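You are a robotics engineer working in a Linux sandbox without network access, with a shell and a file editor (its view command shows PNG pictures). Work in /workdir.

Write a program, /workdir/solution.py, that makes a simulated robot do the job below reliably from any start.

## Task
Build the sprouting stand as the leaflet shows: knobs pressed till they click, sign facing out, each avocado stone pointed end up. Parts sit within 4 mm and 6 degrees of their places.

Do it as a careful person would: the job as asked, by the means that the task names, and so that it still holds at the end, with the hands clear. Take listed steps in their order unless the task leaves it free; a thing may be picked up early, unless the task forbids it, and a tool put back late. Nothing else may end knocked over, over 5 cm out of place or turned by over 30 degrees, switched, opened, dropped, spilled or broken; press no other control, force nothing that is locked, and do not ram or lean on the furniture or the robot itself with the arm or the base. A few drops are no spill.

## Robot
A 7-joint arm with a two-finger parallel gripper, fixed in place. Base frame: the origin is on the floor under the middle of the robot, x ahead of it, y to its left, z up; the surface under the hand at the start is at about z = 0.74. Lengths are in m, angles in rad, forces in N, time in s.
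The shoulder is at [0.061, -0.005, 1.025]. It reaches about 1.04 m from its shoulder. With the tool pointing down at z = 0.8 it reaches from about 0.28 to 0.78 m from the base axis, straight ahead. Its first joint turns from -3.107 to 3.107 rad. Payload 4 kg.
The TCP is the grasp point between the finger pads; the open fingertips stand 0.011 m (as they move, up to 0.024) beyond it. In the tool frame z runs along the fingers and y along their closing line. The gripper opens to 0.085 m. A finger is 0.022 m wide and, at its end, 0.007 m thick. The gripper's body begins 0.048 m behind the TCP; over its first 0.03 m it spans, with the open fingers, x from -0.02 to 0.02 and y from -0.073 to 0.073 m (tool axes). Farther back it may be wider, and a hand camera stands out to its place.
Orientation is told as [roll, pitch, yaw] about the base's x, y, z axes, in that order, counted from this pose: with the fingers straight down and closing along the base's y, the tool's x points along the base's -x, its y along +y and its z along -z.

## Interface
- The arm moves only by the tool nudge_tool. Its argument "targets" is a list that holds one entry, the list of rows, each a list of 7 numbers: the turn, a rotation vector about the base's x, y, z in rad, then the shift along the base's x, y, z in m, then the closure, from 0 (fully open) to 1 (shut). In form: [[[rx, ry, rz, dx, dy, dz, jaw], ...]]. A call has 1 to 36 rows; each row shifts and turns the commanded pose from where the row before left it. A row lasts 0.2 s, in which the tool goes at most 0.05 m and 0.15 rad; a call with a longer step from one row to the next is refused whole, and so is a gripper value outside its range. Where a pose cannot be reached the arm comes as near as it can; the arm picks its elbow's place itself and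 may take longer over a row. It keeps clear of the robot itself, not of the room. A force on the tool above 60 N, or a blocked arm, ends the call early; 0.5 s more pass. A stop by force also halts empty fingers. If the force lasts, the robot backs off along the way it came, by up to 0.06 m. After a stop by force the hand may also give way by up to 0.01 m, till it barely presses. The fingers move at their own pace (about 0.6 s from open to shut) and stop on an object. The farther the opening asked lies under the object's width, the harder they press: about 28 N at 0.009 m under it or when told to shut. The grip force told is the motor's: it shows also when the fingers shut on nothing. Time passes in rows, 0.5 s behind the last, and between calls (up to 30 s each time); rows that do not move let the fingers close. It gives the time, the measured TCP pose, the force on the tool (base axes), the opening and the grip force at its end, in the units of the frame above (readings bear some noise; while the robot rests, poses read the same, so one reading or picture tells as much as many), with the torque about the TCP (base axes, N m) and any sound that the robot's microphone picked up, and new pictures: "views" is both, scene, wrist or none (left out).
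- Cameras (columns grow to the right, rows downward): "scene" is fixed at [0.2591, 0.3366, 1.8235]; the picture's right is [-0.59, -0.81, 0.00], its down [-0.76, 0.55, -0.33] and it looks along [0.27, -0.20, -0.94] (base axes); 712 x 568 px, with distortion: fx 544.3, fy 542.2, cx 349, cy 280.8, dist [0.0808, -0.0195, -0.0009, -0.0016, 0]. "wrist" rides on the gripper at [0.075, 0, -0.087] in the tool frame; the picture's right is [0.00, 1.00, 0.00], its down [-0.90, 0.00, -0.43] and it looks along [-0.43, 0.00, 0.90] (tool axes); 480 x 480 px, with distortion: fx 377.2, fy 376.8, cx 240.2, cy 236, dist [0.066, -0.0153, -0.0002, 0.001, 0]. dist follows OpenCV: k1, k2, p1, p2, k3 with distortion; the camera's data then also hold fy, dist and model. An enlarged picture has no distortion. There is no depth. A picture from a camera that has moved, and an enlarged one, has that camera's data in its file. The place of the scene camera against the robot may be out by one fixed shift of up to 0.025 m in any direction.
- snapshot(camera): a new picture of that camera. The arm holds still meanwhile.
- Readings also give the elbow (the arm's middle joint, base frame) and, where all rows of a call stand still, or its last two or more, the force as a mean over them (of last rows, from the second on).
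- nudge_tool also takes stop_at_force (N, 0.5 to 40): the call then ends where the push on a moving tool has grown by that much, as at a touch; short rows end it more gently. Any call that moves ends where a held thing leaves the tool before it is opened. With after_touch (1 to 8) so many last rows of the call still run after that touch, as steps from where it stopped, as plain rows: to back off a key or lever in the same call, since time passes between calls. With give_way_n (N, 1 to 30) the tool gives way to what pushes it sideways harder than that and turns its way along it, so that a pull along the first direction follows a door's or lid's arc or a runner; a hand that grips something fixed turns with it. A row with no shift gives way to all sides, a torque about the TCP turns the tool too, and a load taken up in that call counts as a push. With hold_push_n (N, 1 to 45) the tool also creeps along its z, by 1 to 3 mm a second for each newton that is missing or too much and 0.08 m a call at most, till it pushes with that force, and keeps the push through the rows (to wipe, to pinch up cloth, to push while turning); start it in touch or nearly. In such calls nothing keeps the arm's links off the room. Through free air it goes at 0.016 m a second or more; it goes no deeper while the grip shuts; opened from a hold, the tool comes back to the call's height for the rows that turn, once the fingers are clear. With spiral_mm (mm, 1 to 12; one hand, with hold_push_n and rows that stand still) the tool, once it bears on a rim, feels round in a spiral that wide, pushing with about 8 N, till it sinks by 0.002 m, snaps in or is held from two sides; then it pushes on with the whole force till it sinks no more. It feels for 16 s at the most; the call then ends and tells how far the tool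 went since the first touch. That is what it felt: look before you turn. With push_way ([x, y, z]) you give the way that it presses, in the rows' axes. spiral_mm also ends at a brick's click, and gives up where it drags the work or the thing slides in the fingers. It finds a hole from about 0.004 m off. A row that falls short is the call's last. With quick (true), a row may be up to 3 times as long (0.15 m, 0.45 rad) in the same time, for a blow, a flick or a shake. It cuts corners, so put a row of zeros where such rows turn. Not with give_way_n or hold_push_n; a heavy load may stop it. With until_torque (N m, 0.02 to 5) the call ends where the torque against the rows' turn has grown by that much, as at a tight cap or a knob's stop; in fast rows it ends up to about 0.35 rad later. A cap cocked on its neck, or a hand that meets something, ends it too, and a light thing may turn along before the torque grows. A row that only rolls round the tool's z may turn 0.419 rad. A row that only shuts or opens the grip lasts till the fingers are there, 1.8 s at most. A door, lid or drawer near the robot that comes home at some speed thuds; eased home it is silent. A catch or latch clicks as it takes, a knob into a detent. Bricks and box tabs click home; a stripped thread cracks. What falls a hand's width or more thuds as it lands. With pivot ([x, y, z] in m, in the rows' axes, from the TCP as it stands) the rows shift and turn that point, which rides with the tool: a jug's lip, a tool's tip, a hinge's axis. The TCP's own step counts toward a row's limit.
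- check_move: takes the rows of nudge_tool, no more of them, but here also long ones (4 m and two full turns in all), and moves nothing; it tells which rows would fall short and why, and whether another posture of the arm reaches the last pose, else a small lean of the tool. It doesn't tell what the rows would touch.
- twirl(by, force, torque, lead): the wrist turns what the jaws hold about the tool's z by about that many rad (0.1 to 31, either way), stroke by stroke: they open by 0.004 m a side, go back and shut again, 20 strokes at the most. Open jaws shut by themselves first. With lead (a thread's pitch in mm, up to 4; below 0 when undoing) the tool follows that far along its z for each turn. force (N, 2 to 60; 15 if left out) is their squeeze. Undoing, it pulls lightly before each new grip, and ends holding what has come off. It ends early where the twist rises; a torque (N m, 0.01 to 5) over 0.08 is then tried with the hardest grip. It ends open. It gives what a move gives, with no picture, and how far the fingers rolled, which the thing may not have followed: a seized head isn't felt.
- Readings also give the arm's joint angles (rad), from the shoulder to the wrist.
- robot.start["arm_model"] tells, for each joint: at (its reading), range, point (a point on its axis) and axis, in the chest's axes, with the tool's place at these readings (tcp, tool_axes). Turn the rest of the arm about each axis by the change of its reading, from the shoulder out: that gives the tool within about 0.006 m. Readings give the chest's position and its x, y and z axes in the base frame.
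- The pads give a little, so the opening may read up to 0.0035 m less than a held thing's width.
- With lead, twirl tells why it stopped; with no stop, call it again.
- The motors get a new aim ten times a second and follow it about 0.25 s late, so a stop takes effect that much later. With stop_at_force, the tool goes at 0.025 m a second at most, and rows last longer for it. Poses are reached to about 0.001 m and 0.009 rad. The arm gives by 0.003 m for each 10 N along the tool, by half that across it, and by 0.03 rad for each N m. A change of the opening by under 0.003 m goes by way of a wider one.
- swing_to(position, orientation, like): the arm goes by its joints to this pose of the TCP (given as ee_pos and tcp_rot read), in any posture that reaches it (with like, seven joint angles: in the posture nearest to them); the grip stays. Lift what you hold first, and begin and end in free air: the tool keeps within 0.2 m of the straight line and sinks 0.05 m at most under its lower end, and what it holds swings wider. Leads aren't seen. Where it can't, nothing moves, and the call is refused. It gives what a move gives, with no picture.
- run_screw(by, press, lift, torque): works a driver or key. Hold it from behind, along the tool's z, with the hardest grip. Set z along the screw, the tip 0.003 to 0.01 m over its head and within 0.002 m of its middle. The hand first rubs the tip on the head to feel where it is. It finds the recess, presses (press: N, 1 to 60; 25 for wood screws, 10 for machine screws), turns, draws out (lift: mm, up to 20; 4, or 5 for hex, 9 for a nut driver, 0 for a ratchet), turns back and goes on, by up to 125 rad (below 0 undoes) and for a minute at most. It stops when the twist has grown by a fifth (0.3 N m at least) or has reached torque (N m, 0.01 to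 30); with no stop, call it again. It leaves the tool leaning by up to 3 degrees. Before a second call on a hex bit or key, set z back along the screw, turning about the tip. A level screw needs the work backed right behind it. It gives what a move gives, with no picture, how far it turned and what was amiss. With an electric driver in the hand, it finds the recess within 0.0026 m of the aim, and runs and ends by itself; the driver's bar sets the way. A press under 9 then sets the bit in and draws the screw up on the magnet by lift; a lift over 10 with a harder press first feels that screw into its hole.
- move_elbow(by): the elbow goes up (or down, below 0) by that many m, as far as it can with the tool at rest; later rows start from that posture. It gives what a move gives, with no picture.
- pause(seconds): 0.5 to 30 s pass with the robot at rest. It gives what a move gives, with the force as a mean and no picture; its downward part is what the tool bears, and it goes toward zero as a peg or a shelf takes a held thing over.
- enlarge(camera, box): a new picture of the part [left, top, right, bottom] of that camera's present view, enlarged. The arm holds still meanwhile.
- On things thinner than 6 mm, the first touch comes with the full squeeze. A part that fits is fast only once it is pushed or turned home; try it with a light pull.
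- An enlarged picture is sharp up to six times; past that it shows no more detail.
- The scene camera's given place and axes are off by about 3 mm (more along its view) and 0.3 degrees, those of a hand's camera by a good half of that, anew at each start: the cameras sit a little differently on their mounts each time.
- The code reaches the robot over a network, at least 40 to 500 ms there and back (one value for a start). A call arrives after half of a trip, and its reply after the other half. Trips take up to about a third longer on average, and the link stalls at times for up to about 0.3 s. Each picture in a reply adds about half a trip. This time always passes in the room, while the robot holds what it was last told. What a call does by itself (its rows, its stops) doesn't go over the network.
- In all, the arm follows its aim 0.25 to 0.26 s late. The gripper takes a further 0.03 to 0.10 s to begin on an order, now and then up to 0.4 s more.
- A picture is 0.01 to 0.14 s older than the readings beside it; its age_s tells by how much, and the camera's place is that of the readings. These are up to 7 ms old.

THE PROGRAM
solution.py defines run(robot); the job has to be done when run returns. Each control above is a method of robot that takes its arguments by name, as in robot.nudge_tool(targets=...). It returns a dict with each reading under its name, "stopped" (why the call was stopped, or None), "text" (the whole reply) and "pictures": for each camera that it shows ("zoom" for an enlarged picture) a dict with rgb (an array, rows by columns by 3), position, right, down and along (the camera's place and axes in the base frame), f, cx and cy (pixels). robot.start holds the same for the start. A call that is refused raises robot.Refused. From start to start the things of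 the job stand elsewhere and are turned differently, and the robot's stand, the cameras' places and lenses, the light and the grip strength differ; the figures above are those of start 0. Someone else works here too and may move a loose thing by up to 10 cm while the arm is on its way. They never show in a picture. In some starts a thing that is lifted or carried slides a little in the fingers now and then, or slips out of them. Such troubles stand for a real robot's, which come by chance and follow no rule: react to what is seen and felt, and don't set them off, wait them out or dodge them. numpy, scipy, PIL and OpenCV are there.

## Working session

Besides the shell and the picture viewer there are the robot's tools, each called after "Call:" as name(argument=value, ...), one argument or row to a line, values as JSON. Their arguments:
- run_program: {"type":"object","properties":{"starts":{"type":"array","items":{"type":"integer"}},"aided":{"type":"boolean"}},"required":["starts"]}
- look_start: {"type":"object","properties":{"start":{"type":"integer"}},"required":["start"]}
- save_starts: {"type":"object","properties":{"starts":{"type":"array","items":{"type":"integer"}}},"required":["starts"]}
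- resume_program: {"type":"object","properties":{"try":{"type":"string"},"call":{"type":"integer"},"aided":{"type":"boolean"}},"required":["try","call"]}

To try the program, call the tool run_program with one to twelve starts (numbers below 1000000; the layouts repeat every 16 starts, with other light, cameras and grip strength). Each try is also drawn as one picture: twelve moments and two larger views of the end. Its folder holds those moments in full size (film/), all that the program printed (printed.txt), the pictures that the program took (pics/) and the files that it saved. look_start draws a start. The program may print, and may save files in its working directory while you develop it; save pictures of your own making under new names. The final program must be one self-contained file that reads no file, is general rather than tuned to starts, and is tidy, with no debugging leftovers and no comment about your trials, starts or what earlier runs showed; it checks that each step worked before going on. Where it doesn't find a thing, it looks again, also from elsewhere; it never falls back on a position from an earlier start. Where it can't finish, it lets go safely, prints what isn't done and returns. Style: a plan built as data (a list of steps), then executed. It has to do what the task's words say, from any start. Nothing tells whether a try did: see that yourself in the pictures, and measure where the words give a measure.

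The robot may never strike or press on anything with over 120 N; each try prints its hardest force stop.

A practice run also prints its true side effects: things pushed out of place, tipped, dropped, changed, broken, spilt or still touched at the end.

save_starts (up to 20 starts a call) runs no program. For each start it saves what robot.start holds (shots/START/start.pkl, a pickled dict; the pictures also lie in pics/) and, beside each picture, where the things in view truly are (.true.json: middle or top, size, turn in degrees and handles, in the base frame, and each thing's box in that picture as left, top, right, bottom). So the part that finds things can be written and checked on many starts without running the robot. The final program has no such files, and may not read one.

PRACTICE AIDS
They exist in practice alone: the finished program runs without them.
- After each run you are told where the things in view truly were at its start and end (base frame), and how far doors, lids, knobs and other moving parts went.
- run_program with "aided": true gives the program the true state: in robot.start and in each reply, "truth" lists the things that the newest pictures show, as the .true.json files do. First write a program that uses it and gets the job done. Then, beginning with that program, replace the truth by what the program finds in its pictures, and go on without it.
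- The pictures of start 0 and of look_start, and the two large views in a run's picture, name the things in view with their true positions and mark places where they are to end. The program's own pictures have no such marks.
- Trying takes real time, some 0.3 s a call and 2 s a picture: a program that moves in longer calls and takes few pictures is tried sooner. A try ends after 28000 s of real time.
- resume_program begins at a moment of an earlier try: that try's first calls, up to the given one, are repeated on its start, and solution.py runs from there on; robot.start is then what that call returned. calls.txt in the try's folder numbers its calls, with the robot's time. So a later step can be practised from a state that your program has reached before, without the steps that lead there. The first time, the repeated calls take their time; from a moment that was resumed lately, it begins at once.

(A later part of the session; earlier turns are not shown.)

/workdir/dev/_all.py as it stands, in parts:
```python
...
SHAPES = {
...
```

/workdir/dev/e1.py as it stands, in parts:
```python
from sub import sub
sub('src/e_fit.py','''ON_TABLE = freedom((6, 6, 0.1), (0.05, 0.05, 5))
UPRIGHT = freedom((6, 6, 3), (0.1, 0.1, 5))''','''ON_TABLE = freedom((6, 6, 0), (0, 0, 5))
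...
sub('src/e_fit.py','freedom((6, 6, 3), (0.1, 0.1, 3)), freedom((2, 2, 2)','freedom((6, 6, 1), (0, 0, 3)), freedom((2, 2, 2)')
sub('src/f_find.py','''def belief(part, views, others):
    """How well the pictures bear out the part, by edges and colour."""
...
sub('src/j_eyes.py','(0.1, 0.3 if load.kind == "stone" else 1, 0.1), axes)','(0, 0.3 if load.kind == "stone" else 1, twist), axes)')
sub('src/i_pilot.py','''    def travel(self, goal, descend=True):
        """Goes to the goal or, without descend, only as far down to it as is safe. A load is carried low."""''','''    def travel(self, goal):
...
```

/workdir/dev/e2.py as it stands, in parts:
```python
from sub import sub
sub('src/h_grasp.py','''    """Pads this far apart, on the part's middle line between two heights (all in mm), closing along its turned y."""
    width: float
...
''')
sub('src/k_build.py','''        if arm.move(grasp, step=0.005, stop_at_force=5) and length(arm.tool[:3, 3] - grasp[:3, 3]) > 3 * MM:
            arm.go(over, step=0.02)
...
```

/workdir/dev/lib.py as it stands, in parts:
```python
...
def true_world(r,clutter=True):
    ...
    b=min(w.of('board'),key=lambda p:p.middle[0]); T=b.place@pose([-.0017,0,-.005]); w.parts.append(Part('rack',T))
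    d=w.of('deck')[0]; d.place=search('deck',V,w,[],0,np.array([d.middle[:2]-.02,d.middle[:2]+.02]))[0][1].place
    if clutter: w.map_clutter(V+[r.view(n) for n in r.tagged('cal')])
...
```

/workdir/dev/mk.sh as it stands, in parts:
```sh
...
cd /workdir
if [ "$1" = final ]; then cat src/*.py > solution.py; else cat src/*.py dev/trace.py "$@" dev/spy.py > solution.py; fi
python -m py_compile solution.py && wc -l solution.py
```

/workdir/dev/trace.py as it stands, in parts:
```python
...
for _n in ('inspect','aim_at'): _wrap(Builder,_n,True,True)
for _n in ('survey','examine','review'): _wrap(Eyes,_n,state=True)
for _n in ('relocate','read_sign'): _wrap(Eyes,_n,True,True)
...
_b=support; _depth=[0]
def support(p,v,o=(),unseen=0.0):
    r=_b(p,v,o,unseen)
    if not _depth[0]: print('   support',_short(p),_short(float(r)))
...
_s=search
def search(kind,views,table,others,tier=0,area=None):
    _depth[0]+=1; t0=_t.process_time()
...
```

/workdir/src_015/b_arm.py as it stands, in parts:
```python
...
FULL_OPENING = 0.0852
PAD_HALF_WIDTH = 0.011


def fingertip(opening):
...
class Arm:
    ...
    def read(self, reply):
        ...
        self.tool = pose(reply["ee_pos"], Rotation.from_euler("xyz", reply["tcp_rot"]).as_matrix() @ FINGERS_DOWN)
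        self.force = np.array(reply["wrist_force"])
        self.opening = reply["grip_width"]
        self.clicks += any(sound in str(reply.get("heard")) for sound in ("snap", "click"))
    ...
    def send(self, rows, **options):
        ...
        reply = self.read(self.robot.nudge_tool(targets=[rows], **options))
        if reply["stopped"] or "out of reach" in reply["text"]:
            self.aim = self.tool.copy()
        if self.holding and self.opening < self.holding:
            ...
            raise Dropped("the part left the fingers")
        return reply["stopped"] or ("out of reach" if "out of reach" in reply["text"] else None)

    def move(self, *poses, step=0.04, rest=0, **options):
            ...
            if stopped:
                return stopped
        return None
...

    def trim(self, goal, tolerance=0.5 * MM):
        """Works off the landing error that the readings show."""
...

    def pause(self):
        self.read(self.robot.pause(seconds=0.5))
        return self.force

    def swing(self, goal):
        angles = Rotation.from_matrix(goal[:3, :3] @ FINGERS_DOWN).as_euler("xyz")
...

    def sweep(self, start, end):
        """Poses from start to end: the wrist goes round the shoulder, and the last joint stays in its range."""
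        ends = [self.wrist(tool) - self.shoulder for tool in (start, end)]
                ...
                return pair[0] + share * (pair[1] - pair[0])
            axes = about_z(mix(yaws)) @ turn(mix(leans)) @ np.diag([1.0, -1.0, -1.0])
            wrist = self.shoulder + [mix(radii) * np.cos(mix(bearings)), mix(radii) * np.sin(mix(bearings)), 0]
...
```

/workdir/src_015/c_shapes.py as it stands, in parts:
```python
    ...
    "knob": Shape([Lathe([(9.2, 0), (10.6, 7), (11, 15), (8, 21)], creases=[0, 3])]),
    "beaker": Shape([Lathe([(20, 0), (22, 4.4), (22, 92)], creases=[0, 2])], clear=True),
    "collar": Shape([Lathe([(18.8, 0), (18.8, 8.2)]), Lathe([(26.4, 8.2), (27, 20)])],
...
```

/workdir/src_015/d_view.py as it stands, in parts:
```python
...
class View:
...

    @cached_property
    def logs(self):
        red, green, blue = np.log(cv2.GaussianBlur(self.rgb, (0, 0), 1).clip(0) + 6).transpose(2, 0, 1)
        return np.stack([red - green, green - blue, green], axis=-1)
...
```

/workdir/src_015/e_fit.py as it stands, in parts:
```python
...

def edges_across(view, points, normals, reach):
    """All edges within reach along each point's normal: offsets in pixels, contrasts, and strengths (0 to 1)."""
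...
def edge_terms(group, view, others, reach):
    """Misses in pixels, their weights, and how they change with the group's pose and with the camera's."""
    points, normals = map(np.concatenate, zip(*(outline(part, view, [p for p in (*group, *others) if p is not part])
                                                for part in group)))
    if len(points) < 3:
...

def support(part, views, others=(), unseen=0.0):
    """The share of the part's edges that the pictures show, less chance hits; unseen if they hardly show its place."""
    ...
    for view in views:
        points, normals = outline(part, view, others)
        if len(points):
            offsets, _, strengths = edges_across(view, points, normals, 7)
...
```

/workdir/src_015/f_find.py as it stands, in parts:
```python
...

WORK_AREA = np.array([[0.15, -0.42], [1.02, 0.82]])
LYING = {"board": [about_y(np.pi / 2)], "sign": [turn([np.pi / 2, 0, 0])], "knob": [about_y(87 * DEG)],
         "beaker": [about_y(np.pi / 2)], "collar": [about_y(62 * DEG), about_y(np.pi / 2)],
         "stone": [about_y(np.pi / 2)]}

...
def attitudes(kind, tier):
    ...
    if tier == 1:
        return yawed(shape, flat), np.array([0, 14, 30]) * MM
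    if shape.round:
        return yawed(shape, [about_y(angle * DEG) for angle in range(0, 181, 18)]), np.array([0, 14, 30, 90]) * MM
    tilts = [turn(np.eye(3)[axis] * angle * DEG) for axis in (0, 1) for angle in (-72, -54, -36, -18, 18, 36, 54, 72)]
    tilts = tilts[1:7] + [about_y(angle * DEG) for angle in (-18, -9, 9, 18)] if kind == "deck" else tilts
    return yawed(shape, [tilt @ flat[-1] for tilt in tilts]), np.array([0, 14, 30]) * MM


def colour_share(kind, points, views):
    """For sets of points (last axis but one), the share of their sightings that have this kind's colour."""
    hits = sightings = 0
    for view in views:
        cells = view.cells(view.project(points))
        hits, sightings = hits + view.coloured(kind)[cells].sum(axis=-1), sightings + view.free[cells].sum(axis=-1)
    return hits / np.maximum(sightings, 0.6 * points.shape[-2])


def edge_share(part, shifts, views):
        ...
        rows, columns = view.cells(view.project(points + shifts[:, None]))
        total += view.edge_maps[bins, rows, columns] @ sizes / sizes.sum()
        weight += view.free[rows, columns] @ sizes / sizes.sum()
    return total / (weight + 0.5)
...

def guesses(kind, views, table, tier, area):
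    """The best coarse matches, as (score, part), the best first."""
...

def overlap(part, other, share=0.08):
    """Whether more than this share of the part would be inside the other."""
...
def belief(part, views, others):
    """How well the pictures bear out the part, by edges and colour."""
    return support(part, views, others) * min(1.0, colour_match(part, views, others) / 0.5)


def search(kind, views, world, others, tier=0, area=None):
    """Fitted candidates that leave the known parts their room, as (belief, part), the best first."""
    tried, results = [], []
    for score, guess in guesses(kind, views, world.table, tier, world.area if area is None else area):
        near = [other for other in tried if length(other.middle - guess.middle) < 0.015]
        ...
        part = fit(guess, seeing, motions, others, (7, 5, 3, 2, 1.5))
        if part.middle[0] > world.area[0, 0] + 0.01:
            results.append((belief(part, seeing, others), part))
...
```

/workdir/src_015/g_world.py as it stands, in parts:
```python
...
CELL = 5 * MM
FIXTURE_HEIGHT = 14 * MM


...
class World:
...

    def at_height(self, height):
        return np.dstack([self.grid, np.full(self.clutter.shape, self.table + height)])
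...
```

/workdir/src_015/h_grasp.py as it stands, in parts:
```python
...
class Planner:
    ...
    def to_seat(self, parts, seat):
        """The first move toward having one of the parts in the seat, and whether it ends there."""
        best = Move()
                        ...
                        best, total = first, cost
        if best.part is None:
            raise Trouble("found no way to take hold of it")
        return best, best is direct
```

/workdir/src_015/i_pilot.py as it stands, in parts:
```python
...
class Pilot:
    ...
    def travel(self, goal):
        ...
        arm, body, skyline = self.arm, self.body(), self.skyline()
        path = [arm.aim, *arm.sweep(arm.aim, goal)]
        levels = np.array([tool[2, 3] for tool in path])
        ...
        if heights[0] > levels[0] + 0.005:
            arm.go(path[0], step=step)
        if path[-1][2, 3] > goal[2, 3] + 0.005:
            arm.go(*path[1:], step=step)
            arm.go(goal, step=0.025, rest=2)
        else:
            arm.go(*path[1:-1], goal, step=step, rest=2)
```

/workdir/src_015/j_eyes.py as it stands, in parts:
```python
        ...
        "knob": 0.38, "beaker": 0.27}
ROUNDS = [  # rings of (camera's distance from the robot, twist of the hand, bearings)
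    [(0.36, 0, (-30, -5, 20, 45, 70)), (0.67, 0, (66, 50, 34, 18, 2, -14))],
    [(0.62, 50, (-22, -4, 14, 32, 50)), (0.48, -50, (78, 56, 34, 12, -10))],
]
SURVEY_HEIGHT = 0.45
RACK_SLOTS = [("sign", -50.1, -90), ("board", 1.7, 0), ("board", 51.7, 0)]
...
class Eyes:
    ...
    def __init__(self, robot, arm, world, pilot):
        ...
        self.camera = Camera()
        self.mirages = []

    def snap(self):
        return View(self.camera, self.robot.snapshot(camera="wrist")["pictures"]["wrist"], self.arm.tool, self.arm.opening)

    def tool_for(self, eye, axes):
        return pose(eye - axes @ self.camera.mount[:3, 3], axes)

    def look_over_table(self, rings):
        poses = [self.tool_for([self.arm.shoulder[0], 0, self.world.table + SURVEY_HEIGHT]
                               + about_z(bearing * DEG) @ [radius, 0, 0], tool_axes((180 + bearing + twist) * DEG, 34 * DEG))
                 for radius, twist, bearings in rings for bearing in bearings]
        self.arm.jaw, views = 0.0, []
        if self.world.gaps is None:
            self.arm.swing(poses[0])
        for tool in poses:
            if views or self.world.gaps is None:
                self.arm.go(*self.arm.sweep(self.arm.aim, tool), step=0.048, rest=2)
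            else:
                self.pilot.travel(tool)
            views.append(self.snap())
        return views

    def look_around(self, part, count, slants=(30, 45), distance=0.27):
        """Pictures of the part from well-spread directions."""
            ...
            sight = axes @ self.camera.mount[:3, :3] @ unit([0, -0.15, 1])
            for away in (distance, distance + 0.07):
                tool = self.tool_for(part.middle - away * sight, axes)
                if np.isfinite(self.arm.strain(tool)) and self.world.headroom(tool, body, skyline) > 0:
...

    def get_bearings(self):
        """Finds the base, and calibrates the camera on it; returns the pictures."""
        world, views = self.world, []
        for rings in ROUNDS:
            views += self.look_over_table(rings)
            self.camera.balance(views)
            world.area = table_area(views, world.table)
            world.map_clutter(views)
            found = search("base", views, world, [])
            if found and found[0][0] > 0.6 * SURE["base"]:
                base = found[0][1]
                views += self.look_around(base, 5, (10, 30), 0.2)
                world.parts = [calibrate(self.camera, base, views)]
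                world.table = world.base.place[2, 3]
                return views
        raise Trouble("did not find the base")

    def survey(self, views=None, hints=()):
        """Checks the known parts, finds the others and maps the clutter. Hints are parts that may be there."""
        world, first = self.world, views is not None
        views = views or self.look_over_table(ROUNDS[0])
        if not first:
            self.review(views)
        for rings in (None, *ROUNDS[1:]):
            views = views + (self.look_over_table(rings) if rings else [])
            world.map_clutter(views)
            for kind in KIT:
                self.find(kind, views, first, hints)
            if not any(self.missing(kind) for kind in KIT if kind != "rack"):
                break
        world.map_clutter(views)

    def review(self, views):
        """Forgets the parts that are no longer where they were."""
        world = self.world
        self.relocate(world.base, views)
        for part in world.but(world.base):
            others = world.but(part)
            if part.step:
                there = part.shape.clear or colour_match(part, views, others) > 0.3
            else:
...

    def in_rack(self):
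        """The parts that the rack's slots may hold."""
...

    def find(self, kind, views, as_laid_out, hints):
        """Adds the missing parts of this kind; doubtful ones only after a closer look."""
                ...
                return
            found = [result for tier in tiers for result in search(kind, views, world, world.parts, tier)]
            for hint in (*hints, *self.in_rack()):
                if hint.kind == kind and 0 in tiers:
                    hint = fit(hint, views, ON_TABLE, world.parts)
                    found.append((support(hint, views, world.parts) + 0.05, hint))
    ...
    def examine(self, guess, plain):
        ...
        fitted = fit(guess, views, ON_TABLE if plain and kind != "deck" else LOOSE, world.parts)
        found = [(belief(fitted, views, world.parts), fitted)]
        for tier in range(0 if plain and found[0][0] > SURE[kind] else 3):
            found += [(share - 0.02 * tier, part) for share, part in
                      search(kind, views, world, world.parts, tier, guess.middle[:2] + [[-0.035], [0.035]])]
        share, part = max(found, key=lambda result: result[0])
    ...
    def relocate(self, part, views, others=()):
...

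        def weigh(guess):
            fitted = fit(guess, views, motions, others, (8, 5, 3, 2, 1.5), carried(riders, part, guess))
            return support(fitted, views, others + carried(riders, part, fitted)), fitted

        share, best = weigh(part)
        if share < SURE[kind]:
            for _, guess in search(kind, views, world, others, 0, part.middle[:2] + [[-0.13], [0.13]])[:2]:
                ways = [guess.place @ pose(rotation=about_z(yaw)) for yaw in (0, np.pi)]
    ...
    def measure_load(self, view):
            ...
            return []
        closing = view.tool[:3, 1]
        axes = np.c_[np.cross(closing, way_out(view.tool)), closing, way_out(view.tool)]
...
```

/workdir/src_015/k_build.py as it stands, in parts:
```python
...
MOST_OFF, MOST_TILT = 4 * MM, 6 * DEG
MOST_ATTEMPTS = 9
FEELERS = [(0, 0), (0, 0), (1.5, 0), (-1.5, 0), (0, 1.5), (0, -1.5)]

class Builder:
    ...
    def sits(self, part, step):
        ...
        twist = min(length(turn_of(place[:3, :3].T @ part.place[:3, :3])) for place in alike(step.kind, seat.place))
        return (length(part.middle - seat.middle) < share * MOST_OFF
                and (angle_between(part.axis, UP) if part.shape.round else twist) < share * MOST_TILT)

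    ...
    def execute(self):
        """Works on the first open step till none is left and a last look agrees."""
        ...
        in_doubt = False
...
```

```bash
cd /workdir/dev; export OMP_NUM_THREADS=1 OPENBLAS_NUM_THREADS=1; python t15.py > /tmp/t15_old.txt; cat > e5.py <<'E'
from sub import sub
# --- arm
sub('src/b_arm.py','''    def trim(self''','''    def glide(self, *poses, step=0.048):
        """Goes through free air, as nearly through the poses as the arm can, and keeps the elbow up."""
        for stretch in np.array_split(poses, 1 + len(poses) // 16):
            stopped = self.move(*stretch, step=step, rest=2)
            if stopped not in (None, OUT_OF_REACH):
                raise Trouble(f"a move ended early ({stopped})")
            q = self.posture(self.tool)
            if q is not None:
                elbow = self.shoulder + about_z(q[0]) @ about_y(q[1]) @ UP * self.upper_arm
                if length(elbow - self.reply["elbow"]) > 0.1:
                    self.read(self.robot.move_elbow(by=0.3))

    def trim(self''')
sub('src/b_arm.py','''PAD_HALF_WIDTH = 0.011
''','''PAD_HALF_WIDTH = 0.011
OUT_OF_REACH = "out of reach"
''')
sub('src/b_arm.py','''        if reply["stopped"] or "out of reach" in reply["text"]:
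            self.aim''','''        stopped = reply["stopped"] or (OUT_OF_REACH if OUT_OF_REACH in reply["text"] else None)
        if stopped:
            self.aim''')
sub('src/b_arm.py','''        return reply["stopped"] or ("out of reach" if "out of reach" in reply["text"] else None)''','''        return stopped''')
sub('src/b_arm.py','''    def pause(self):
        self.read(self.robot.pause(seconds=0.5))
        return self.force

''','')
sub('src/b_arm.py','''        self.force = np.array(reply["wrist_force"])
''','')
sub('src/b_arm.py','''    def sweep(self, start, end):
        """Poses from start to end: the wrist goes round the shoulder, and the last joint stays in its range."""''','''    def route(self, start, end):
        """The sweep from start to end, held more upright on the way if the wrist would else come near to straight."""
        def risky(tool):
            q = self.posture(tool)
            return q is not None and (q[5] < 0.5 or abs(q[4]) > 1.5)

        return min((self.sweep(start, end, upright) for upright in (0, 0.5, 1)), key=lambda path: sum(map(risky, path)))

    def sweep(self, start, end, upright=0.0):
        """Poses from start to end: the wrist goes round the shoulder, and the last joint stays in its range."""''')
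sub('src/b_arm.py','''            axes = about_z(mix(yaws)) @ turn(mix(leans)) @ np.diag([1.0, -1.0, -1.0])''','''            lean = mix(leans) * (1 - upright * min(1, 4 * share, 4 - 4 * share))
            axes = about_z(mix(yaws)) @ turn(lean) @ np.diag([1.0, -1.0, -1.0])''')
# --- pilot
sub('src/i_pilot.py','*arm.sweep(arm.aim, goal)','*arm.route(arm.aim, goal)')
sub('src/i_pilot.py','''            arm.go(path[0], step=step)''','''            arm.glide(path[0], step=step)''')
sub('src/i_pilot.py','''            arm.go(*path[1:], step=step)
            arm.go(goal, step=0.025, rest=2)''','''            arm.glide(*path[1:], step=step)
            arm.glide(goal, step=0.025)''')
sub('src/i_pilot.py','''arm.go(*path[1:-1], goal, step=step, rest=2)''','''arm.glide(*path[1:-1], goal, step=step)''')
# --- beaker
sub('src/c_shapes.py','''Shape([Lathe([(20, 0), (22, 4.4), (22, 92)], creases=[0, 2])], clear=True),''','''Shape([Lathe([(20.5, 0), (21.8, 3), (21.8, 92)], creases=[1, 2]),
                     Lathe([(19.55, 91.9), (19.55, 92)], creases=[1])], clear=True),''')
# --- support of groups
sub('src/e_fit.py','''def edges_across(''','''def outlines(group, view, others):
    """The outline of a group of parts."""
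    return map(np.concatenate, zip(*(outline(part, view, [p for p in (*group, *others) if p is not part]) for part in group)))


def edges_across(''')
sub('src/e_fit.py','''    points, normals = map(np.concatenate, zip(*(outline(part, view, [p for p in (*group, *others) if p is not part])
                                                for part in group)))''','''    points, normals = outlines(group, view, others)''')
sub('src/e_fit.py','''def support(part, views, others=(), unseen=0.0):''','''def support(part, views, others=(), unseen=0.0, riders=()):''')
sub('src/e_fit.py','''        points, normals = outline(part, view, others)
        if len(points):''','''        points, normals = outlines([part, *riders], view, others)
        if len(points):''')
s=open('/workdir/src/j_eyes.py').read()
s=s[:s.index('        closing = view.tool[:3, 1]')]+'''        before, closing, up = Part(load.kind, view.tool @ load.place), view.tool[:3, 1], way_out(view.tool)
        axes = np.c_[np.cross(closing, up), closing, up]
        roll, twist = {"board": (0, 1.0), "sign": (0, 0.7), "deck": (1.5, 0.2)}.get(load.kind, (0, 0))
        firm = freedom((0.5, 0.3, 0.7), (roll, 0.2, twist), axes)
        fits = [fit(before, [view], firm, (), (4, 3, 2))]
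        for way, slides in ((axes[:, 0], (0,)), (-up, (-4, 0, 4, 8)), (view.tool[:3, 2], (4, 8))):
            fits += [fit(Part(load.kind, shifted(before.place, way * slide * MM)), [view],
                         np.c_[firm, np.r_[way * 3 * MM, 0, 0, 0]], (), (8, 5, 3, 2)) for slide in slides]
        for pitch in (-4, 0, 4) if load.kind == "deck" else ():
            fits.append(fit(Part(load.kind, view.tool @ pose(rotation=about_y(pitch * DEG)) @ load.place), [view],
                            freedom((1, 0.3, 3), (roll, 2, twist), axes), (), (10, 6, 4, 2.5)))
        held = max(fits, key=lambda part: support(part, [view]) + 0.08 * (part is fits[0]))
        load.place = inverse(view.tool) @ held.place
        return [held]
'''
open('/workdir/src/j_eyes.py','w').write(s)
E
python e5.py; python t15.py > /tmp/t15_new.txt; cat /tmp/t15_old.txt /tmp/t15_new.txt
```

```text
board 18 prior med [ 0.12  0.13 -0.21  0.87] rms [0.76 0.39 0.6  1.03] | meas med [ 0.71  0.05 -0.45  0.11] rms [0.94 0.46 1.24 0.38]
sign 9 prior med [ 0.13  0.14 -0.1   0.21] rms [0.43 0.32 0.47 0.55] | meas med [ 0.48  0.26 -0.52 -0.12] rms [0.8  0.54 1.35 0.33]
deck 8 prior med [-0.03  0.12 -0.16 -0.14] rms [0.71 0.23 0.8  0.31] | meas med [-0.25  0.49  0.36 -0.07] rms [0.5  0.45 0.59 0.32]
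knob 17 prior med [-0.41 -0.14 -0.5   0.  ] rms [0.68 0.28 0.94 0.  ] | meas med [-0.05  0.13 -0.76  0.  ] rms [1.19 0.31 1.12 0.  ]
beaker 21 prior med [-0.42 -0.03 -0.35  0.  ] rms [1.03 0.35 0.61 0.  ] | meas med [-0.8   0.23  0.1   0.  ] rms [1.01 0.54 1.23 0.  ]
collar 22 prior med [ 0.03  0.09 -0.29  0.  ] rms [0.49 0.34 0.79 0.  ] | meas med [-0.08  0.17  0.48  0.  ] rms [0.38 0.5  0.75 0.  ]
stone 31 prior med [ 0.43  0.16 -0.03  0.  ] rms [0.77 0.4  1.19 0.  ] | meas med [0.54 0.34 0.11 0.  ] rms [0.84 0.52 0.49 0.  ]
('knob', '29', 211) [ 0.6 -0.6 -1.2  0. ] [ 3.5 -0.3 -2.8  0.   2. ]
('knob', '35', 169) [-0.5 -0.1  0.3  0. ] [ 2.4 -0.3 -1.9  0.   0. ]
('stone', '35', 335) [ 1.   0.  -2.8  0. ] [ 0.  -0.3  0.3  0.   3. ]
('beaker', '39', 344) [-2.8  0.7 -0.   0. ] [ 0.4  1.  -3.9  0.   0. ]
('stone', '39', 556) [-0.   0.5 -3.5  0. ] [-0.7  0.6 -0.3  0.   0. ]
('board', '42', 79) [ 0.2  0.4 -0.8  1.1] [ 0.6  1.  -2.   0.6  0. ]
('sign', '42', 252) [ 0.1 -0.6  0.   0.3] [ 1.5 -0.2  3.3  0.4  1. ]
('board', '43', 58) [ 1.  -0.  -0.7  1.3] [ 2.  -0.  -3.3  0.3  1. ]
('beaker', '43', 252) [ 0.7 -0.2 -0.7  0. ] [ 0.3 -0.1 -2.9  0.   0. ]
('stone', '43', 361) [ 1.6  0.2 -1.1  0. ] [ 2.   0.2 -0.6  0.   1. ]
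('stone', '43', 512) [ 1.5  0.5 -3.7  0. ] [ 0.7  0.6 -0.4  0.   1. ]
board 18 prior med [ 0.12  0.13 -0.21  0.87] rms [0.76 0.39 0.6  1.03] | meas med [ 0.71  0.05 -0.45  0.11] rms [0.88 0.46 2.25 0.38]
sign 9 prior med [ 0.13  0.14 -0.1   0.21] rms [0.43 0.32 0.47 0.55] | meas med [ 0.48  0.26 -0.53 -0.12] rms [0.82 0.53 0.95 0.33]
deck 8 prior med [-0.03  0.12 -0.16 -0.14] rms [0.71 0.23 0.8  0.31] | meas med [-0.25  0.49  0.36 -0.07] rms [0.5  0.45 0.59 0.32]
knob 17 prior med [-0.41 -0.14 -0.5   0.  ] rms [0.68 0.28 0.94 0.  ] | meas med [-0.29  0.13 -0.56  0.  ] rms [0.92 0.31 0.93 0.  ]
beaker 21 prior med [-0.42 -0.03 -0.35  0.  ] rms [1.03 0.35 0.61 0.  ] | meas med [-0.42  0.26 -0.06  0.  ] rms [0.66 0.55 0.55 0.  ]
collar 22 prior med [ 0.03  0.09 -0.29  0.  ] rms [0.49 0.34 0.79 0.  ] | meas med [-0.08  0.17  0.48  0.  ] rms [0.38 0.5  0.75 0.  ]
stone 31 prior med [ 0.43  0.16 -0.03  0.  ] rms [0.77 0.4  1.19 0.  ] | meas med [0.62 0.34 0.08 0.  ] rms [0.86 0.52 0.47 0.  ]
('knob', '29', 211) [ 0.6 -0.6 -1.2  0. ] [ 2.9 -0.3 -2.2  0.   2. ]
('stone', '35', 335) [ 1.   0.  -2.8  0. ] [ 0.1 -0.3  0.3  0.   3. ]
('beaker', '39', 344) [-2.8  0.7 -0.   0. ] [-0.7  1.  -0.1  0.   0. ]
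('stone', '39', 556) [-0.   0.5 -3.5  0. ] [-0.7  0.6 -0.3  0.   0. ]
('board', '41', 57) [ 0.   0.5 -0.5 -0.1] [ 1.2  0.6 -8.4 -0.4  0. ]
('board', '42', 79) [ 0.2  0.4 -0.8  1.1] [ 0.6  1.  -2.   0.6  0. ]
('board', '43', 58) [ 1.  -0.  -0.7  1.3] [ 1.7  0.  -2.8  0.3  1. ]
('stone', '43', 361) [ 1.6  0.2 -1.1  0. ] [ 2.   0.2 -0.6  0.   1. ]
('stone', '43', 512) [ 1.5  0.5 -3.7  0. ] [ 0.8  0.6 -0.5  0.   1. ]
```

```bash
cd /workdir/dev; export OMP_NUM_THREADS=1 OPENBLAS_NUM_THREADS=1; cat > q9.py <<'E'
from lib import *
ims=[]
for pat,kind in (('014_start28','sign'),('014_start29','sign'),('015_start39','sign'),('015_start43','sign'),('015_start41','sign'),('014_start28','board'),('014_start29','board')):
    r=Run(pat); N=[x for x in r.notes if x[0] in('insert','inspect')]
    for a,b in zip(N,N[1:]):
        if a[0]=='insert' and a[2]['load'][0]==kind:
            print(pat,kind,[t.strip()[:70] for n,t in r.out if t.startswith('pick_up') and n<=a[1]][-1])
            for n in range(a[1],b[1]):
                e=r.log[n]
                if not e.get('truth'): continue
                if e['call']=='snapshot' or e['kw'].get('stop_at_force'):
                    B=tpose([t for m in range(n+1) for t in r.log[m].get('truth') or [] if t['name'].endswith('base')][-1])
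                    c=[t for t in e['truth'] if t['name'].endswith(kind)]
                    if not c: continue
                    t=min(c,key=lambda t:length(np.array(t['centre'])-r.state(n)[0][:3,3]))
                    print('  ',n,e['call'][:4],e['kw'].get('stop_at_force',''),(apply(inverse(B),t['centre'])*1e3).round(1),'yaw',round(wrap(2*(t['yaw']*DEG-heading(B)))/2/DEG,1),'tilt',t['tilt'],'tcp',(apply(inverse(B),r.state(n)[0][:3,3])*1e3).round(1),np.array(e.get('wrist_force',[])).round(0))
E
python q9.py
```

```text
014_start28 sign pick_up Move(0.0 sign(418.2,570.6,774.3 y-108.2 t0.0) w80 lean0)
   95 snap  [  0.  -41.2  79. ] yaw 0.0 tilt 0 tcp [ -0.2 -42.4  98.1] []
   96 nudg 6 [  0.  -41.2  63. ] yaw 0.0 tilt 0 tcp [ -0.3 -42.4  82. ] [-0. -0. -0.]
   98 nudg 6 [  1.  -41.5  58. ] yaw 0.0 tilt 0 tcp [  1.  -42.4  77.1] [ 1. -1.  1.]
   99 nudg 12 [  0.  -41.2  57. ] yaw 0.0 tilt 1 tcp [  0.  -42.1  75.4] [-1. -0.  0.]
   101 snap  [  1.  -41.5  78. ] yaw 0.0 tilt 1 tcp [  0.5 -42.5  96.5] []
   102 nudg 6 [ -0.2 -42.2  62. ] yaw 0.0 tilt 1 tcp [ -0.2 -42.7  79.6] [ 1. -0.  1.]
   104 nudg 6 [  0.  -41.2  41. ] yaw 0.0 tilt 0 tcp [  0.2 -41.9  58.4] [-0. -0. -1.]
014_start29 sign pick_up Move(0.0 sign(511.9,505.4,774.1 y-112.1 t0.0) w80 lean0)
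   112 snap  [  0.1 -40.5  79. ] yaw 0.0 tilt 0 tcp [  0.3 -40.3  97.7] []
   113 nudg 6 [  0.9 -40.   64. ] yaw 0.0 tilt 1 tcp [  1.1 -39.2  82.8] [-0. -0.  0.]
   116 nudg 6 [  0.6 -41.3  57. ] yaw 0.0 tilt 1 tcp [  0.8 -40.1  76.3] [ 0. -0. -0.]
   117 nudg 12 [  0.1 -40.5  41. ] yaw 0.0 tilt 0 tcp [  0.3 -40.1  59.7] [-0. -0. -0.]
015_start39 sign pick_up Move(0.2 sign(408.5,608.2,773.9 y-92.6 t0.0) w80 lean5)
   120 snap  [ -0.3 -40.   78. ] yaw 0.0 tilt 0 tcp [ -0.6 -40.   96.3] []
   121 nudg 6 [  0.7 -42.   62. ] yaw 0.0 tilt 0 tcp [  0.6 -42.4  80.4] [ 1. -0. -1.]
   126 nudg 6 [ -0.3 -40.   58. ] yaw 0.0 tilt 0 tcp [ -0.1 -40.7  76.6] [-0.  0.  1.]
   127 nudg 12 [ -0.3 -40.   57. ] yaw 0.0 tilt 0 tcp [  0.  -40.7  76.1] [ 0.  0. -1.]
   129 snap  [ -0.3 -40.   80. ] yaw 0.0 tilt 0 tcp [ -0.9 -40.8  98.6] []
   130 nudg 6 [  0.7 -41.   61. ] yaw 0.0 tilt 0 tcp [  0.8 -41.8  80.4] [-1. -0. -0.]
   132 nudg 6 [ -0.3 -41.   41. ] yaw 0.0 tilt 0 tcp [ -0.9 -41.8  59.8] [ 0. -0.  1.]
015_start43 sign pick_up Move(0.1 sign(422.8,560.3,772.9 y-66.6 t0.0) w80 lean0)
   101 snap  [ -0.8 -40.8  76. ] yaw 1.0 tilt 0 tcp [ -0.3 -40.7  93.2] []
   102 nudg 6 [ -0.8 -40.8  62. ] yaw 1.0 tilt 0 tcp [ -1.  -41.3  79.1] [-0.  1. -0.]
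   104 nudg 6 [ -1.3 -38.9  59. ] yaw 1.0 tilt 0 tcp [ -1.3 -39.5  76.1] [ 1. -0.  2.]
   105 nudg 12 [ -0.1 -39.6  59. ] yaw 1.0 tilt 0 tcp [ -0.1 -40.   75.7] [-0.  1.  0.]
   107 snap  [  1.1 -40.2  80. ] yaw 1.0 tilt 1 tcp [  0.9 -40.6  97.4] []
   108 nudg 6 [ -1.1 -39.8  65. ] yaw 1.0 tilt 1 tcp [ -0.5 -40.8  82.1] [-1.  0. -1.]
   113 nudg 6 [ -1.1 -39.8  41. ] yaw 0.0 tilt 0 tcp [ -0.9 -40.8  58.3] [ 1. -1.  1.]
015_start41 sign pick_up Move(0.1 sign(548.0,482.3,774.0 y-84.6 t0.0) w80 lean0)
   98 snap  [ -1.4 -40.6  77. ] yaw -1.0 tilt 0 tcp [ -1.5 -41.3  95.4] []
   99 nudg 6 [ -1.5 -39.6  62. ] yaw 0.0 tilt 0 tcp [ -1.2 -41.   81. ] [ 0.  0. -0.]
   101 nudg 6 [  0.8 -41.3  41. ] yaw 0.0 tilt 0 tcp [  0.4 -41.7  59.7] [-1. -0.  0.]
014_start28 board pick_up Move(0.2 board(467.0,554.5,790.4 y-17.5 t0.0) w55.8 lean-5)
   52 snap  [-120.5    8.4   95. ] yaw 0.0 tilt 0 tcp [-120.4    8.3  114.7] []
   53 nudg 6 [-119.6    8.2   80. ] yaw 0.0 tilt 0 tcp [-119.3    8.6   99.6] [-1.  0. -1.]
   55 nudg 6 [-120.5    8.4   57. ] yaw 0.0 tilt 0 tcp [-119.7    8.2   77. ] [0. 2. 0.]
014_start28 board pick_up Move(0.3 board(514.7,538.8,790.4 y-17.9 t0.0) w55.8 lean-10)
   71 snap  [118.6   8.6  96. ] yaw -2.0 tilt 0 tcp [119.8   8.1 115.5] []
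   72 nudg 6 [121.5   7.8  80. ] yaw -2.0 tilt 0 tcp [121.8   8.3  99.5] [ 0. -0.  0.]
   77 nudg 6 [120.3   7.1  72. ] yaw -1.0 tilt 0 tcp [120.6   7.2  91.2] [ 1. -0.  0.]
   78 nudg 12 [121.5   7.8  57. ] yaw -1.0 tilt 2 tcp [121.9   7.6  75.5] [-2. -1. 10.]
014_start29 board pick_up Move(0.1 board(559.8,485.7,790.2 y-21.8 t0.0) w55.8 lean-5)
   60 snap  [-118.3    7.8   94. ] yaw -2.0 tilt 0 tcp [-118.2    8.3  112.7] []
   61 nudg 6 [-119.2    7.3   78. ] yaw -2.0 tilt 0 tcp [-118.6    7.5   96.8] [-0. -0.  0.]
   66 nudg 6 [-119.7    8.1   73. ] yaw -2.0 tilt 1 tcp [-118.6    8.    90.9] [-1. -1.  0.]
   67 nudg 12 [-117.8    7.    73. ] yaw -1.0 tilt 2 tcp [-117.2    7.5   90.7] [ 0. -1. -0.]
   69 snap  [-118.3    7.8   96. ] yaw -1.0 tilt 2 tcp [-117.9    8.1  113.5] []
   70 nudg 6 [-117.     7.5   80. ] yaw -1.0 tilt 2 tcp [-116.8    7.3   98.2] [ 1.  1. -1.]
   72 nudg 6 [-118.3    7.8   57. ] yaw 0.0 tilt 2 tcp [-117.9    8.2   75. ] [-1.  1.  1.]
014_start29 board pick_up Move(0.3 board(606.5,467.1,790.2 y-22.1 t0.0) w55.8 lean-10)
   89 snap  [121.6   7.4  95. ] yaw 0.0 tilt 0 tcp [122.4   8.1 114.4] []
   90 nudg 6 [120.2   7.7  80. ] yaw 0.0 tilt 0 tcp [121.5   7.7  98.7] [ 0. -0.  0.]
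   95 nudg 6 [120.2   7.7  57. ] yaw 0.0 tilt 0 tcp [120.9   8.1  75.9] [ 1. -0.  1.]
```

```bash
cd /workdir/dev; export OMP_NUM_THREADS=1 OPENBLAS_NUM_THREADS=1; cat > e6.py <<'E'
from sub import sub
# --- view: change detection
sub('src/d_view.py','''    @cached_property
    def edge_maps(self):''','''    def changed_since(self, earlier, table):
        """The pixels that are not as in an earlier picture from about the same pose."""
        corners = np.mgrid[-0.1:0.2:0.2, -0.1:0.2:0.2, 0:1].reshape(3, -1).T + [*self.eye[:2, 3], table]
        warp = cv2.getPerspectiveTransform(*(np.float32(view.project(corners)) for view in (earlier, self)))
        old = cv2.warpPerspective(earlier.logs, warp, self.free.shape[::-1], borderMode=cv2.BORDER_REPLICATE)
        new, near = self.logs - np.median((self.logs - old)[self.free], axis=0), np.ones((3, 3))
        changed = np.maximum(new - cv2.dilate(old, near), cv2.erode(old, near) - new).max(axis=2) > 0.03
        return ndimage.binary_dilation(ndimage.binary_opening(changed & self.free, near), near, 3) & self.free

    @cached_property
    def edge_maps(self):''')
sub('src/d_view.py','''red, green, blue = np.log(cv2.GaussianBlur(self.rgb, (0, 0), 1).clip(0) + 6).transpose(2, 0, 1)''','''red, green, blue = np.log(cv2.GaussianBlur(self.rgb, (0, 0), 1).clip(0) + 6).transpose(2, 0, 1)''')
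# --- find
sub('src/f_find.py','''WORK_AREA = np.array([[0.15, -0.42], [1.02, 0.82]])
''','''WORK_AREA = np.array([[0.15, -0.42], [1.02, 0.82]])
FIXTURE_HEIGHT = 14 * MM
LANDINGS = np.array([0, 14, 30, 90, 122]) * MM  # the tops of table, fixtures, base, deck and seated beakers
''')
sub('src/g_world.py','FIXTURE_HEIGHT = 14 * MM\n','')
sub('src/f_find.py','return yawed(shape, flat), np.array([0, 14, 30]) * MM','return yawed(shape, flat), LANDINGS')
sub('src/f_find.py','''for angle in range(0, 181, 18)]), np.array([0, 14, 30, 90]) * MM''','''for angle in range(0, 181, 18)]), LANDINGS''')
sub('src/f_find.py','for tilt in tilts]), np.array([0, 14, 30]) * MM','for tilt in tilts]), LANDINGS[:3]')
sub('src/f_find.py','''def colour_share(kind, points, views):
    """For sets of points (last axis but one), the share of their sightings that have this kind's colour."""
    hits = sightings = 0
    for view in views:
        cells = view.cells(view.project(points))
        hits, sightings = hits + view.coloured(kind)[cells].sum(axis=-1), sightings + view.free[cells].sum(axis=-1)
    return hits / np.maximum(sightings, 0.6 * points.shape[-2])
''','''def mask_share(masks, points, views):
    """For sets of points (last axis but one), the share of their sightings that lie in the views' masks."""
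    hits = sightings = 0
    for mask, view in zip(masks, views):
        cells = view.cells(view.project(points))
        hits, sightings = hits + mask[cells].sum(axis=-1), sightings + view.free[cells].sum(axis=-1)
    return hits / np.maximum(sightings, 0.6 * points.shape[-2])


def colour_share(kind, points, views):
    return mask_share([view.coloured(kind) for view in views], points, views)
''')
sub('src/f_find.py','''        total += view.edge_maps[bins, rows, columns] @ sizes / sizes.sum()
        weight += view.free[rows, columns] @ sizes / sizes.sum()''','''        total += view.edge_maps[bins, rows, columns] @ sizes / (sizes.sum() + 1e-6)
        weight += view.free[rows, columns] @ sizes / (sizes.sum() + 1e-6)''')
s=open('/workdir/src/f_find.py').read()
a,b=s.index('def guesses('),s.index('def overlap(')
s=s[:a]+'''def guesses(kind, views, world, tier, where):
    """The best coarse matches over these cells of the world, as (score, part), the best first."""
    shape, found, cells = SHAPES[kind], [], world.grid[where]
    rotations, levels = attitudes(kind, tier)
    step = 4 * MM if shape.radius < 0.08 else 7 * MM
    around = np.mgrid[-1:2, -1:2, 0:1].reshape(3, -1).T * min(shape.size[:2].max() / 2.5, 0.026)
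    tile = np.mgrid[-0.07:0.0699:step, -0.07:0.0699:step, 0:1].reshape(3, -1).T
    footing = world.footing(shape)
    for corner in product(*(np.arange(ends.min(), ends.max(), 0.14) for ends in cells.T if len(ends))):
        centre = np.array([*np.add(corner, 0.07), world.table])
        seeing = [view for view in views if view.shows(centre + tile[::37]).mean() > 0.15]
        seeing = sorted(seeing, key=lambda view: -view.shows(centre + tile[::37]).mean())[:4]
        for level in levels if seeing else ():
            spots = tile[(where & (footing > level))[world.cells(centre + tile)]]
            spots = spots[np.any([colour_share(kind, centre + spots[:, None] + around + UP * (level + height), seeing) > 0.06
                                  for height in (0.005, shape.middle[2])], axis=0)]
            for rotation in rotations if len(spots) else ():
                place = pose(centre - rotation @ shape.middle, rotation)
                part = Part(kind, raised(place, world.table + level - apply(place, shape.hull)[:, 2].min()))
                found += best_shifts(part, spots, seeing)
    return sorted(found, key=lambda guess: -guess[0])


'''+s[b:]
s=s.replace('''def guesses(''','''def best_shifts(part, shifts, views):
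    """The part at those of the shifts that suit the pictures best, as (score, part)."""
    found = []
    for count, least in ((5, 0.25), (20, 0.45)):
        scores = colour_share(part.kind, apply(part.place, part.shape.inside[:count]) + shifts[:, None], views)
        shifts, scores = shifts[scores > least], scores[scores > least] * (0.1 if part.shape.clear else 0.5)
    if len(shifts):
        scores = scores + edge_share(part, shifts, views)
        for _ in range(3):
            best = scores.argmax()
            found.append((scores[best], Part(part.kind, shifted(part.place, shifts[best]))))
            scores[np.linalg.norm(shifts - shifts[best], axis=1) < 0.02] = -1
    return found


def guesses(''',1)
open('/workdir/src/f_find.py','w').write(s)
sub('src/f_find.py','def search(kind, views, world, others, tier=0, area=None):','def search(kind, views, world, others, tier, where):')
sub('src/f_find.py','guesses(kind, views, world.table, tier, world.area if area is None else area)','guesses(kind, views, world, tier, where)')
sub('src/f_find.py','if part.middle[0] > world.area[0, 0] + 0.01:','if world.area[0, 0] + 0.01 < part.middle[0] < world.area[1, 0]:')
sub('src/f_find.py','''    """How well the pictures bear out the part, by edges and colour."""
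    return support(part, views, others) * min(1.0, colour_match(part, views, others) / 0.5)''','''    """How well the pictures bear out the part, by edges and colour."""
    return support(part, views, others) * min(1.0, colour_match(part, views, others) / 0.5)''')
# --- world
sub('src/g_world.py','''    def at_height(self''','''    def around(self, point=UP, reach=np.inf):
        """The cells of the table within this reach of the point."""
        return ((np.abs(self.grid - point[:2]) < reach) & (self.grid > self.area[0]) & (self.grid < self.area[1])).all(axis=-1)

    def changed(self, views, earlier):
        """The cells over which the pictures differ from earlier ones, taken from the same poses."""
        masks = [view.changed_since(old, self.table) for view, old in zip(views, earlier)]
        shares = [mask_share(masks, self.at_height(level + 0.008)[:, :, None], views) for level in LANDINGS]
        return (cv2.dilate(np.max(shares, axis=0), disc(0.015)) > 0.6) & self.around()

    def footing(self, shape):
        """For each cell, the greatest height at which a part of this shape could find something to lie on."""
        return cv2.dilate(self.heights(self.parts), disc(shape.radius / 2)) + FIXTURE_HEIGHT + 2 * MM

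    def at_height(self''')
# --- eyes
sub('src/j_eyes.py','''ROUNDS = [  # rings of (camera's distance from the robot, twist of the hand, bearings)
    [(0.36, 0, (-30, -5, 20, 45, 70)), (0.67, 0, (66, 50, 34, 18, 2, -14))],
    [(0.62, 50, (-22, -4, 14, 32, 50)), (0.48, -50, (78, 56, 34, 12, -10))],
]
SURVEY_HEIGHT = 0.45''','''ROUNDS = [  # rings of (the TCP's distance from the shoulder's axis, twist of the hand, bearings)
    [(0.347, 0, (-30, -5, 20, 45, 70)), (0.657, 0, (66, 50, 34, 18, 2, -14))],
    [(0.61, 50, (-22, -4, 14, 32, 50)), (0.47, -50, (78, 56, 34, 12, -10))],
]
SURVEY_LEVEL = 1.076''')
sub('src/j_eyes.py','''        self.mirages = []

''','''        self.mirages, self.first_views, self.first_places = [], [], None
        self.at_a_loss = True

''')
s=open('/workdir/src/j_eyes.py').read()
a,b=s.index('    def tool_for('),s.index('    def look_around(')
s=s[:a]+'''    def look_over_table(self, rings):
        arm, views = self.arm, []
        poses = [pose([arm.shoulder[0], 0, SURVEY_LEVEL] + about_z(bearing * DEG) @ [radius, 0, 0],
                      tool_axes((180 + bearing + twist) * DEG, 34 * DEG))
                 for radius, twist, bearings in rings for bearing in bearings]
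        arm.jaw = 0.0
        if self.world.gaps is not None:
            self.pilot.travel(poses[0])
        arm.swing(poses[0])
        for tool in poses:
            arm.glide(*arm.route(arm.aim, tool))
            views.append(self.snap())
        return views

'''+s[b:]
a,b=s.index('    def get_bearings('),s.index('    def in_rack(')
s=s[:a]+'''    def get_bearings(self):
        """Finds the base, calibrates the camera on it, and finds the other parts as they are laid out."""
        world, views = self.world, []
        for rings in ROUNDS:
            views += self.look_over_table(rings)
            self.first_views = self.first_views or list(views)
            self.camera.balance(views)
            world.area = table_area(views, world.table)
            world.parts = [base for share, base in search("base", views, world, [], 0, world.around())[:1]
                           if share > 0.6 * SURE["base"]]
            world.map_clutter(views)
            if world.parts:
                views += self.look_around(world.base, 5, (10, 30), 0.2)
                world.parts = [calibrate(self.camera, world.base, views)]
                world.table = world.base.place[2, 3]
                self.find_all(views, world.around(), True, [])
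                self.first_places = world.heights(world.parts) > 0
                return
        raise Trouble("did not find the base")

    def survey(self, hints):
        """Checks the known parts, and finds the others where the table has changed or else anywhere."""
        world, views = self.world, self.look_over_table(ROUNDS[0])
        self.review(views)
        where = world.around() if self.at_a_loss else world.changed(views, self.first_views) | self.first_places
        self.find_all(views, where, False, hints)

    def find_all(self, views, where, as_laid_out, hints):
        """Finds the missing parts, if need be from more sides, and maps the clutter. Hints are parts that may be there."""
        self.mirages = []
        for rings in (None, *ROUNDS[1:]):
            views = views + (self.look_over_table(rings) if rings else [])
            self.world.map_clutter(views)
            for kind in KIT:
                self.find(kind, views, where, as_laid_out, hints)
            self.at_a_loss = any(self.missing(kind) for kind in KIT if kind != "rack")
            if not self.at_a_loss:
                break
        self.world.map_clutter(views)

    def review(self, views):
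        """Forgets the parts that are no longer where they were."""
        world = self.world
        self.relocate(world.base, views)
        for part in world.but(world.base):
            others = world.but(part)
            if part.step:
                there = part.kind not in ("collar", "stone") or colour_match(part, views, others) > 0.25
            else:
                part.place = fit(part, views, ON_TABLE, others).place
                there = support(part, views, others, unseen=1) > 0.75 * SURE[part.kind]
            if not there:
                world.parts.remove(part)

'''+s[b:]
open('/workdir/src/j_eyes.py','w').write(s)
sub('src/j_eyes.py','''            for away in (distance, distance + 0.07):
                tool = self.tool_for(part.middle - away * sight, axes)''','''            for away in distance + np.array([0, 0.07, 0.14]):
                tool = pose(part.middle - away * sight - axes @ self.camera.mount[:3, 3], axes)''')
sub('src/j_eyes.py','def find(self, kind, views, as_laid_out, hints):','def find(self, kind, views, where, as_laid_out, hints):')
sub('src/j_eyes.py','search(kind, views, world, world.parts, tier)]','search(kind, views, world, world.parts, tier, where)]')
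sub('src/j_eyes.py','''                    hint = fit(hint, views, ON_TABLE, world.parts)''','''                    hint = fit(hint, views, ON_TABLE if as_laid_out else LOOSE, world.parts)''')
sub('src/j_eyes.py','''        found = [(belief(fitted, views, world.parts), fitted)]''','''        found = [(max(belief(fitted, views, world.parts), support(fitted, views, world.parts) - 0.08), fitted)]''')
sub('src/j_eyes.py','guess.middle[:2] + [[-0.035], [0.035]])]','world.around(guess.middle, 0.035))]')
sub('src/j_eyes.py','''        def weigh(guess):
            fitted = fit(guess, views, motions, others, (8, 5, 3, 2, 1.5), carried(riders, part, guess))
            return support(fitted, views, others + carried(riders, part, fitted)), fitted

        share, best = weigh(part)
        if share < SURE[kind]:
            for _, guess in search(kind, views, world, others, 0, part.middle[:2] + [[-0.13], [0.13]])[:2]:''','''        def weigh(guess, reaches=(8, 5, 3, 2, 1.5)):
            fitted = fit(guess, views, motions, others, reaches, carried(riders, part, guess))
            return support(fitted, views, others, riders=carried(riders, part, fitted)), fitted

        share, best = weigh(part)
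        if share < SURE[kind]:
            shifts = np.array([(0, 0, 0), (2, 0, 0), (-2, 0, 0), (0, 2, 0), (0, -2, 0)]) * MM
            rivals = [weigh(Part(kind, shifted(part.place, shift)), (4, 3, 2, 1.5)) for shift in shifts]
            share, best = max((share, best), *rivals, key=lambda result: result[0])
        if share < SURE[kind] and (kind != "base" or len(views) > 1):
            for _, guess in search(kind, views, world, others, 0, world.around(part.middle, 0.13))[:2]:''')
# --- builder
sub('src/k_build.py','''        self.eyes.survey(self.eyes.get_bearings())''','''        self.eyes.get_bearings()''')
sub('src/k_build.py','''self.eyes.survey(hints=[Part(open_step.kind, self.seat(open_step)) for open_step in self.open_steps()])''','''self.eyes.survey([Part(each.kind, raised(self.seat(each), share * each.entry * MM))
                                      for each in PLAN for share in (0, 0.5, 1)])''')
sub('src/k_build.py','''        return (length(part.middle - seat.middle) < share * MOST_OFF
''','''        return (length(part.middle - seat.middle) < (1.25 if step.kind in SELF_CENTRING else share) * MOST_OFF
''')
sub('src/k_build.py','''MOST_ATTEMPTS = 9
''','''SELF_CENTRING = ("knob", "collar", "stone")
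PUSHES = {"board": (6, 12), "sign": (6, 12), "deck": (6,), "knob": (6, 12, 20), "beaker": (6,), "collar": (6,), "stone": (3,)}
MOST_ATTEMPTS = 9
''')
sub('src/k_build.py','''(3,) if step.kind == "stone" else (6, 12, 20) if step.kind == "knob" else (6, 12):''','''PUSHES[step.kind]:''')
sub('src/k_build.py','''            if short < 0.55 * entry:''','''            if short < (3 * MM if step.kind == "deck" else 0.55 * entry):''')
sub('src/k_build.py','''            part = self.move.part
            if not self.pick_up''','''            part = self.move.part
            if part is None:
                self.world.parts = self.world.but(*loose)
                raise Trouble("found no way to take hold of it")
            if not self.pick_up''')
sub('src/h_grasp.py','''        if best.part is None:
            raise Trouble("found no way to take hold of it")
''','')
sub('src/h_grasp.py','''and whether it ends there."""''','''and whether it ends there; no part if none."""''')
# --- dev trace
sub('dev/trace.py','''def support(p,v,o=(),unseen=0.0):
    r=_b(p,v,o,unseen)''','''def support(p,v,o=(),unseen=0.0,riders=()):
    r=_b(p,v,o,unseen,riders)''')
sub('dev/trace.py','def search(kind,views,table,others,tier=0,area=None):','def search(kind,views,table,others,tier,area):')
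sub('dev/trace.py',"('survey','examine','review')","('survey','examine','review','find_all')")
sub('dev/lib.py',"search('deck',V,w,[],0,np.array([d.middle[:2]-.02,d.middle[:2]+.02]))","search('deck',V,w,[],0,w.around(d.middle,.02))")
E
python e6.py && ./mk.sh; grep -h -A3 'examine sign' ../runs/015*/out.txt | grep support | awk '{print $NF}' | tr '\n' ' '
cat > t19.py <<'E'
from lib import *
for pat in ['015_start%d'%s for s in (37,42,43,39,41)]:
    r=Run(pat); o=[]
    for note in r.notes:
        if note[0]=='relocate' and note[3].startswith('base') and '..' not in note[3]:
            n=note[1]; b=restore(r,n,'relocate'); v=r.view(n); w=b.world; base=w.base; rid=w.seated
            ld=b.pilot.load; oth=w.but(base,*rid)+([Part(ld.kind,v.tool@ld.place)] if ld else [])
            f=fit(base,[v],ON_TABLE,oth,(8,5,3,2,1.5),rid); c=carried(rid,base,f)
            o.append('%s%.0f/%.0f/%.0f'%(ld.kind[:2] if ld else '',100*support(f,[v],oth+c),100*support(f,[v],oth,riders=c),100*support(f,[v],oth,riders=[x for x in c if not x.shape.clear]))); r.cache.clear()
    print(pat,' '.join(o[:22]))
E
python t19.py
```

```text
1851 solution.py
0.54 0.43 0.45 0.48 0.36 0.09 0.16 0.41 0.07 0.15 0.10 0.22 0.52 0.09 0.00 0.00 0.00 0.15 0.34 0.41 0.12 0.07 0.17 0.00 0.00 0.04 0.00 0.00 0.25 0.12 0.00 0.12 0.41 0.12 0.18 0.24 0.51 0.41 0.15 0.00 0.25 0.41 0.23 0.00 0.07 0.45 0.51 0.43 0.44 0.42 0.47 0.00 0.00 0.00 0.00 0.40 0.49 0.00 0.00 0.00 0.00 0.44 0.49 0.40 015_start37 bo43/43/43 bo57/57/57 si29/30/30 de54/47/47 kn61/51/51 kn73/57/57 be66/61/61 be56/53/55 be61/50/56 co45/44/52 co44/47/49 co36/54/58 st23/47/48 st30/46/47 st18/47/47 st4/6/6 st33/15/15
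015_start42 bo41/41/41 bo55/55/55 si52/52/52 de63/46/46 kn35/50/50 kn15/40/40 kn20/45/45 kn19/45/45 si61/52/52 kn12/37/37 kn17/45/45 kn19/45/45
015_start43 bo46/46/46 bo47/47/47 si44/44/44 si58/58/58 de46/43/43 kn51/51/51 kn64/58/58 be49/54/54 be20/42/47 be36/47/52 be34/43/49 be63/50/54 co67/44/52 co25/49/55 co50/42/49 co26/51/57 co56/44/50 co27/50/56 co54/45/46 co40/47/49 st51/47/47 st47/43/44
015_start39 bo45/45/45 bo51/51/51 si51/51/51 si48/48/48 de57/55/55 kn28/42/42 kn30/47/47 be50/54/54 be58/51/52 be65/51/53 co46/38/44 co57/48/52 co50/51/56 st36/43/44 st35/46/46 st31/43/43 st34/43/44 st55/54/55 st43/42/44 51/47/49
015_start41 bo48/48/48 bo45/45/45 si54/54/54 de78/66/66 kn31/44/44 kn46/53/53 be59/58/58 be46/48/52 be68/55/57 co55/45/50 co55/57/61 co45/42/49 st43/52/54 st43/53/54 st55/51/51 45/46/49 44/46/48 44/46/48
```

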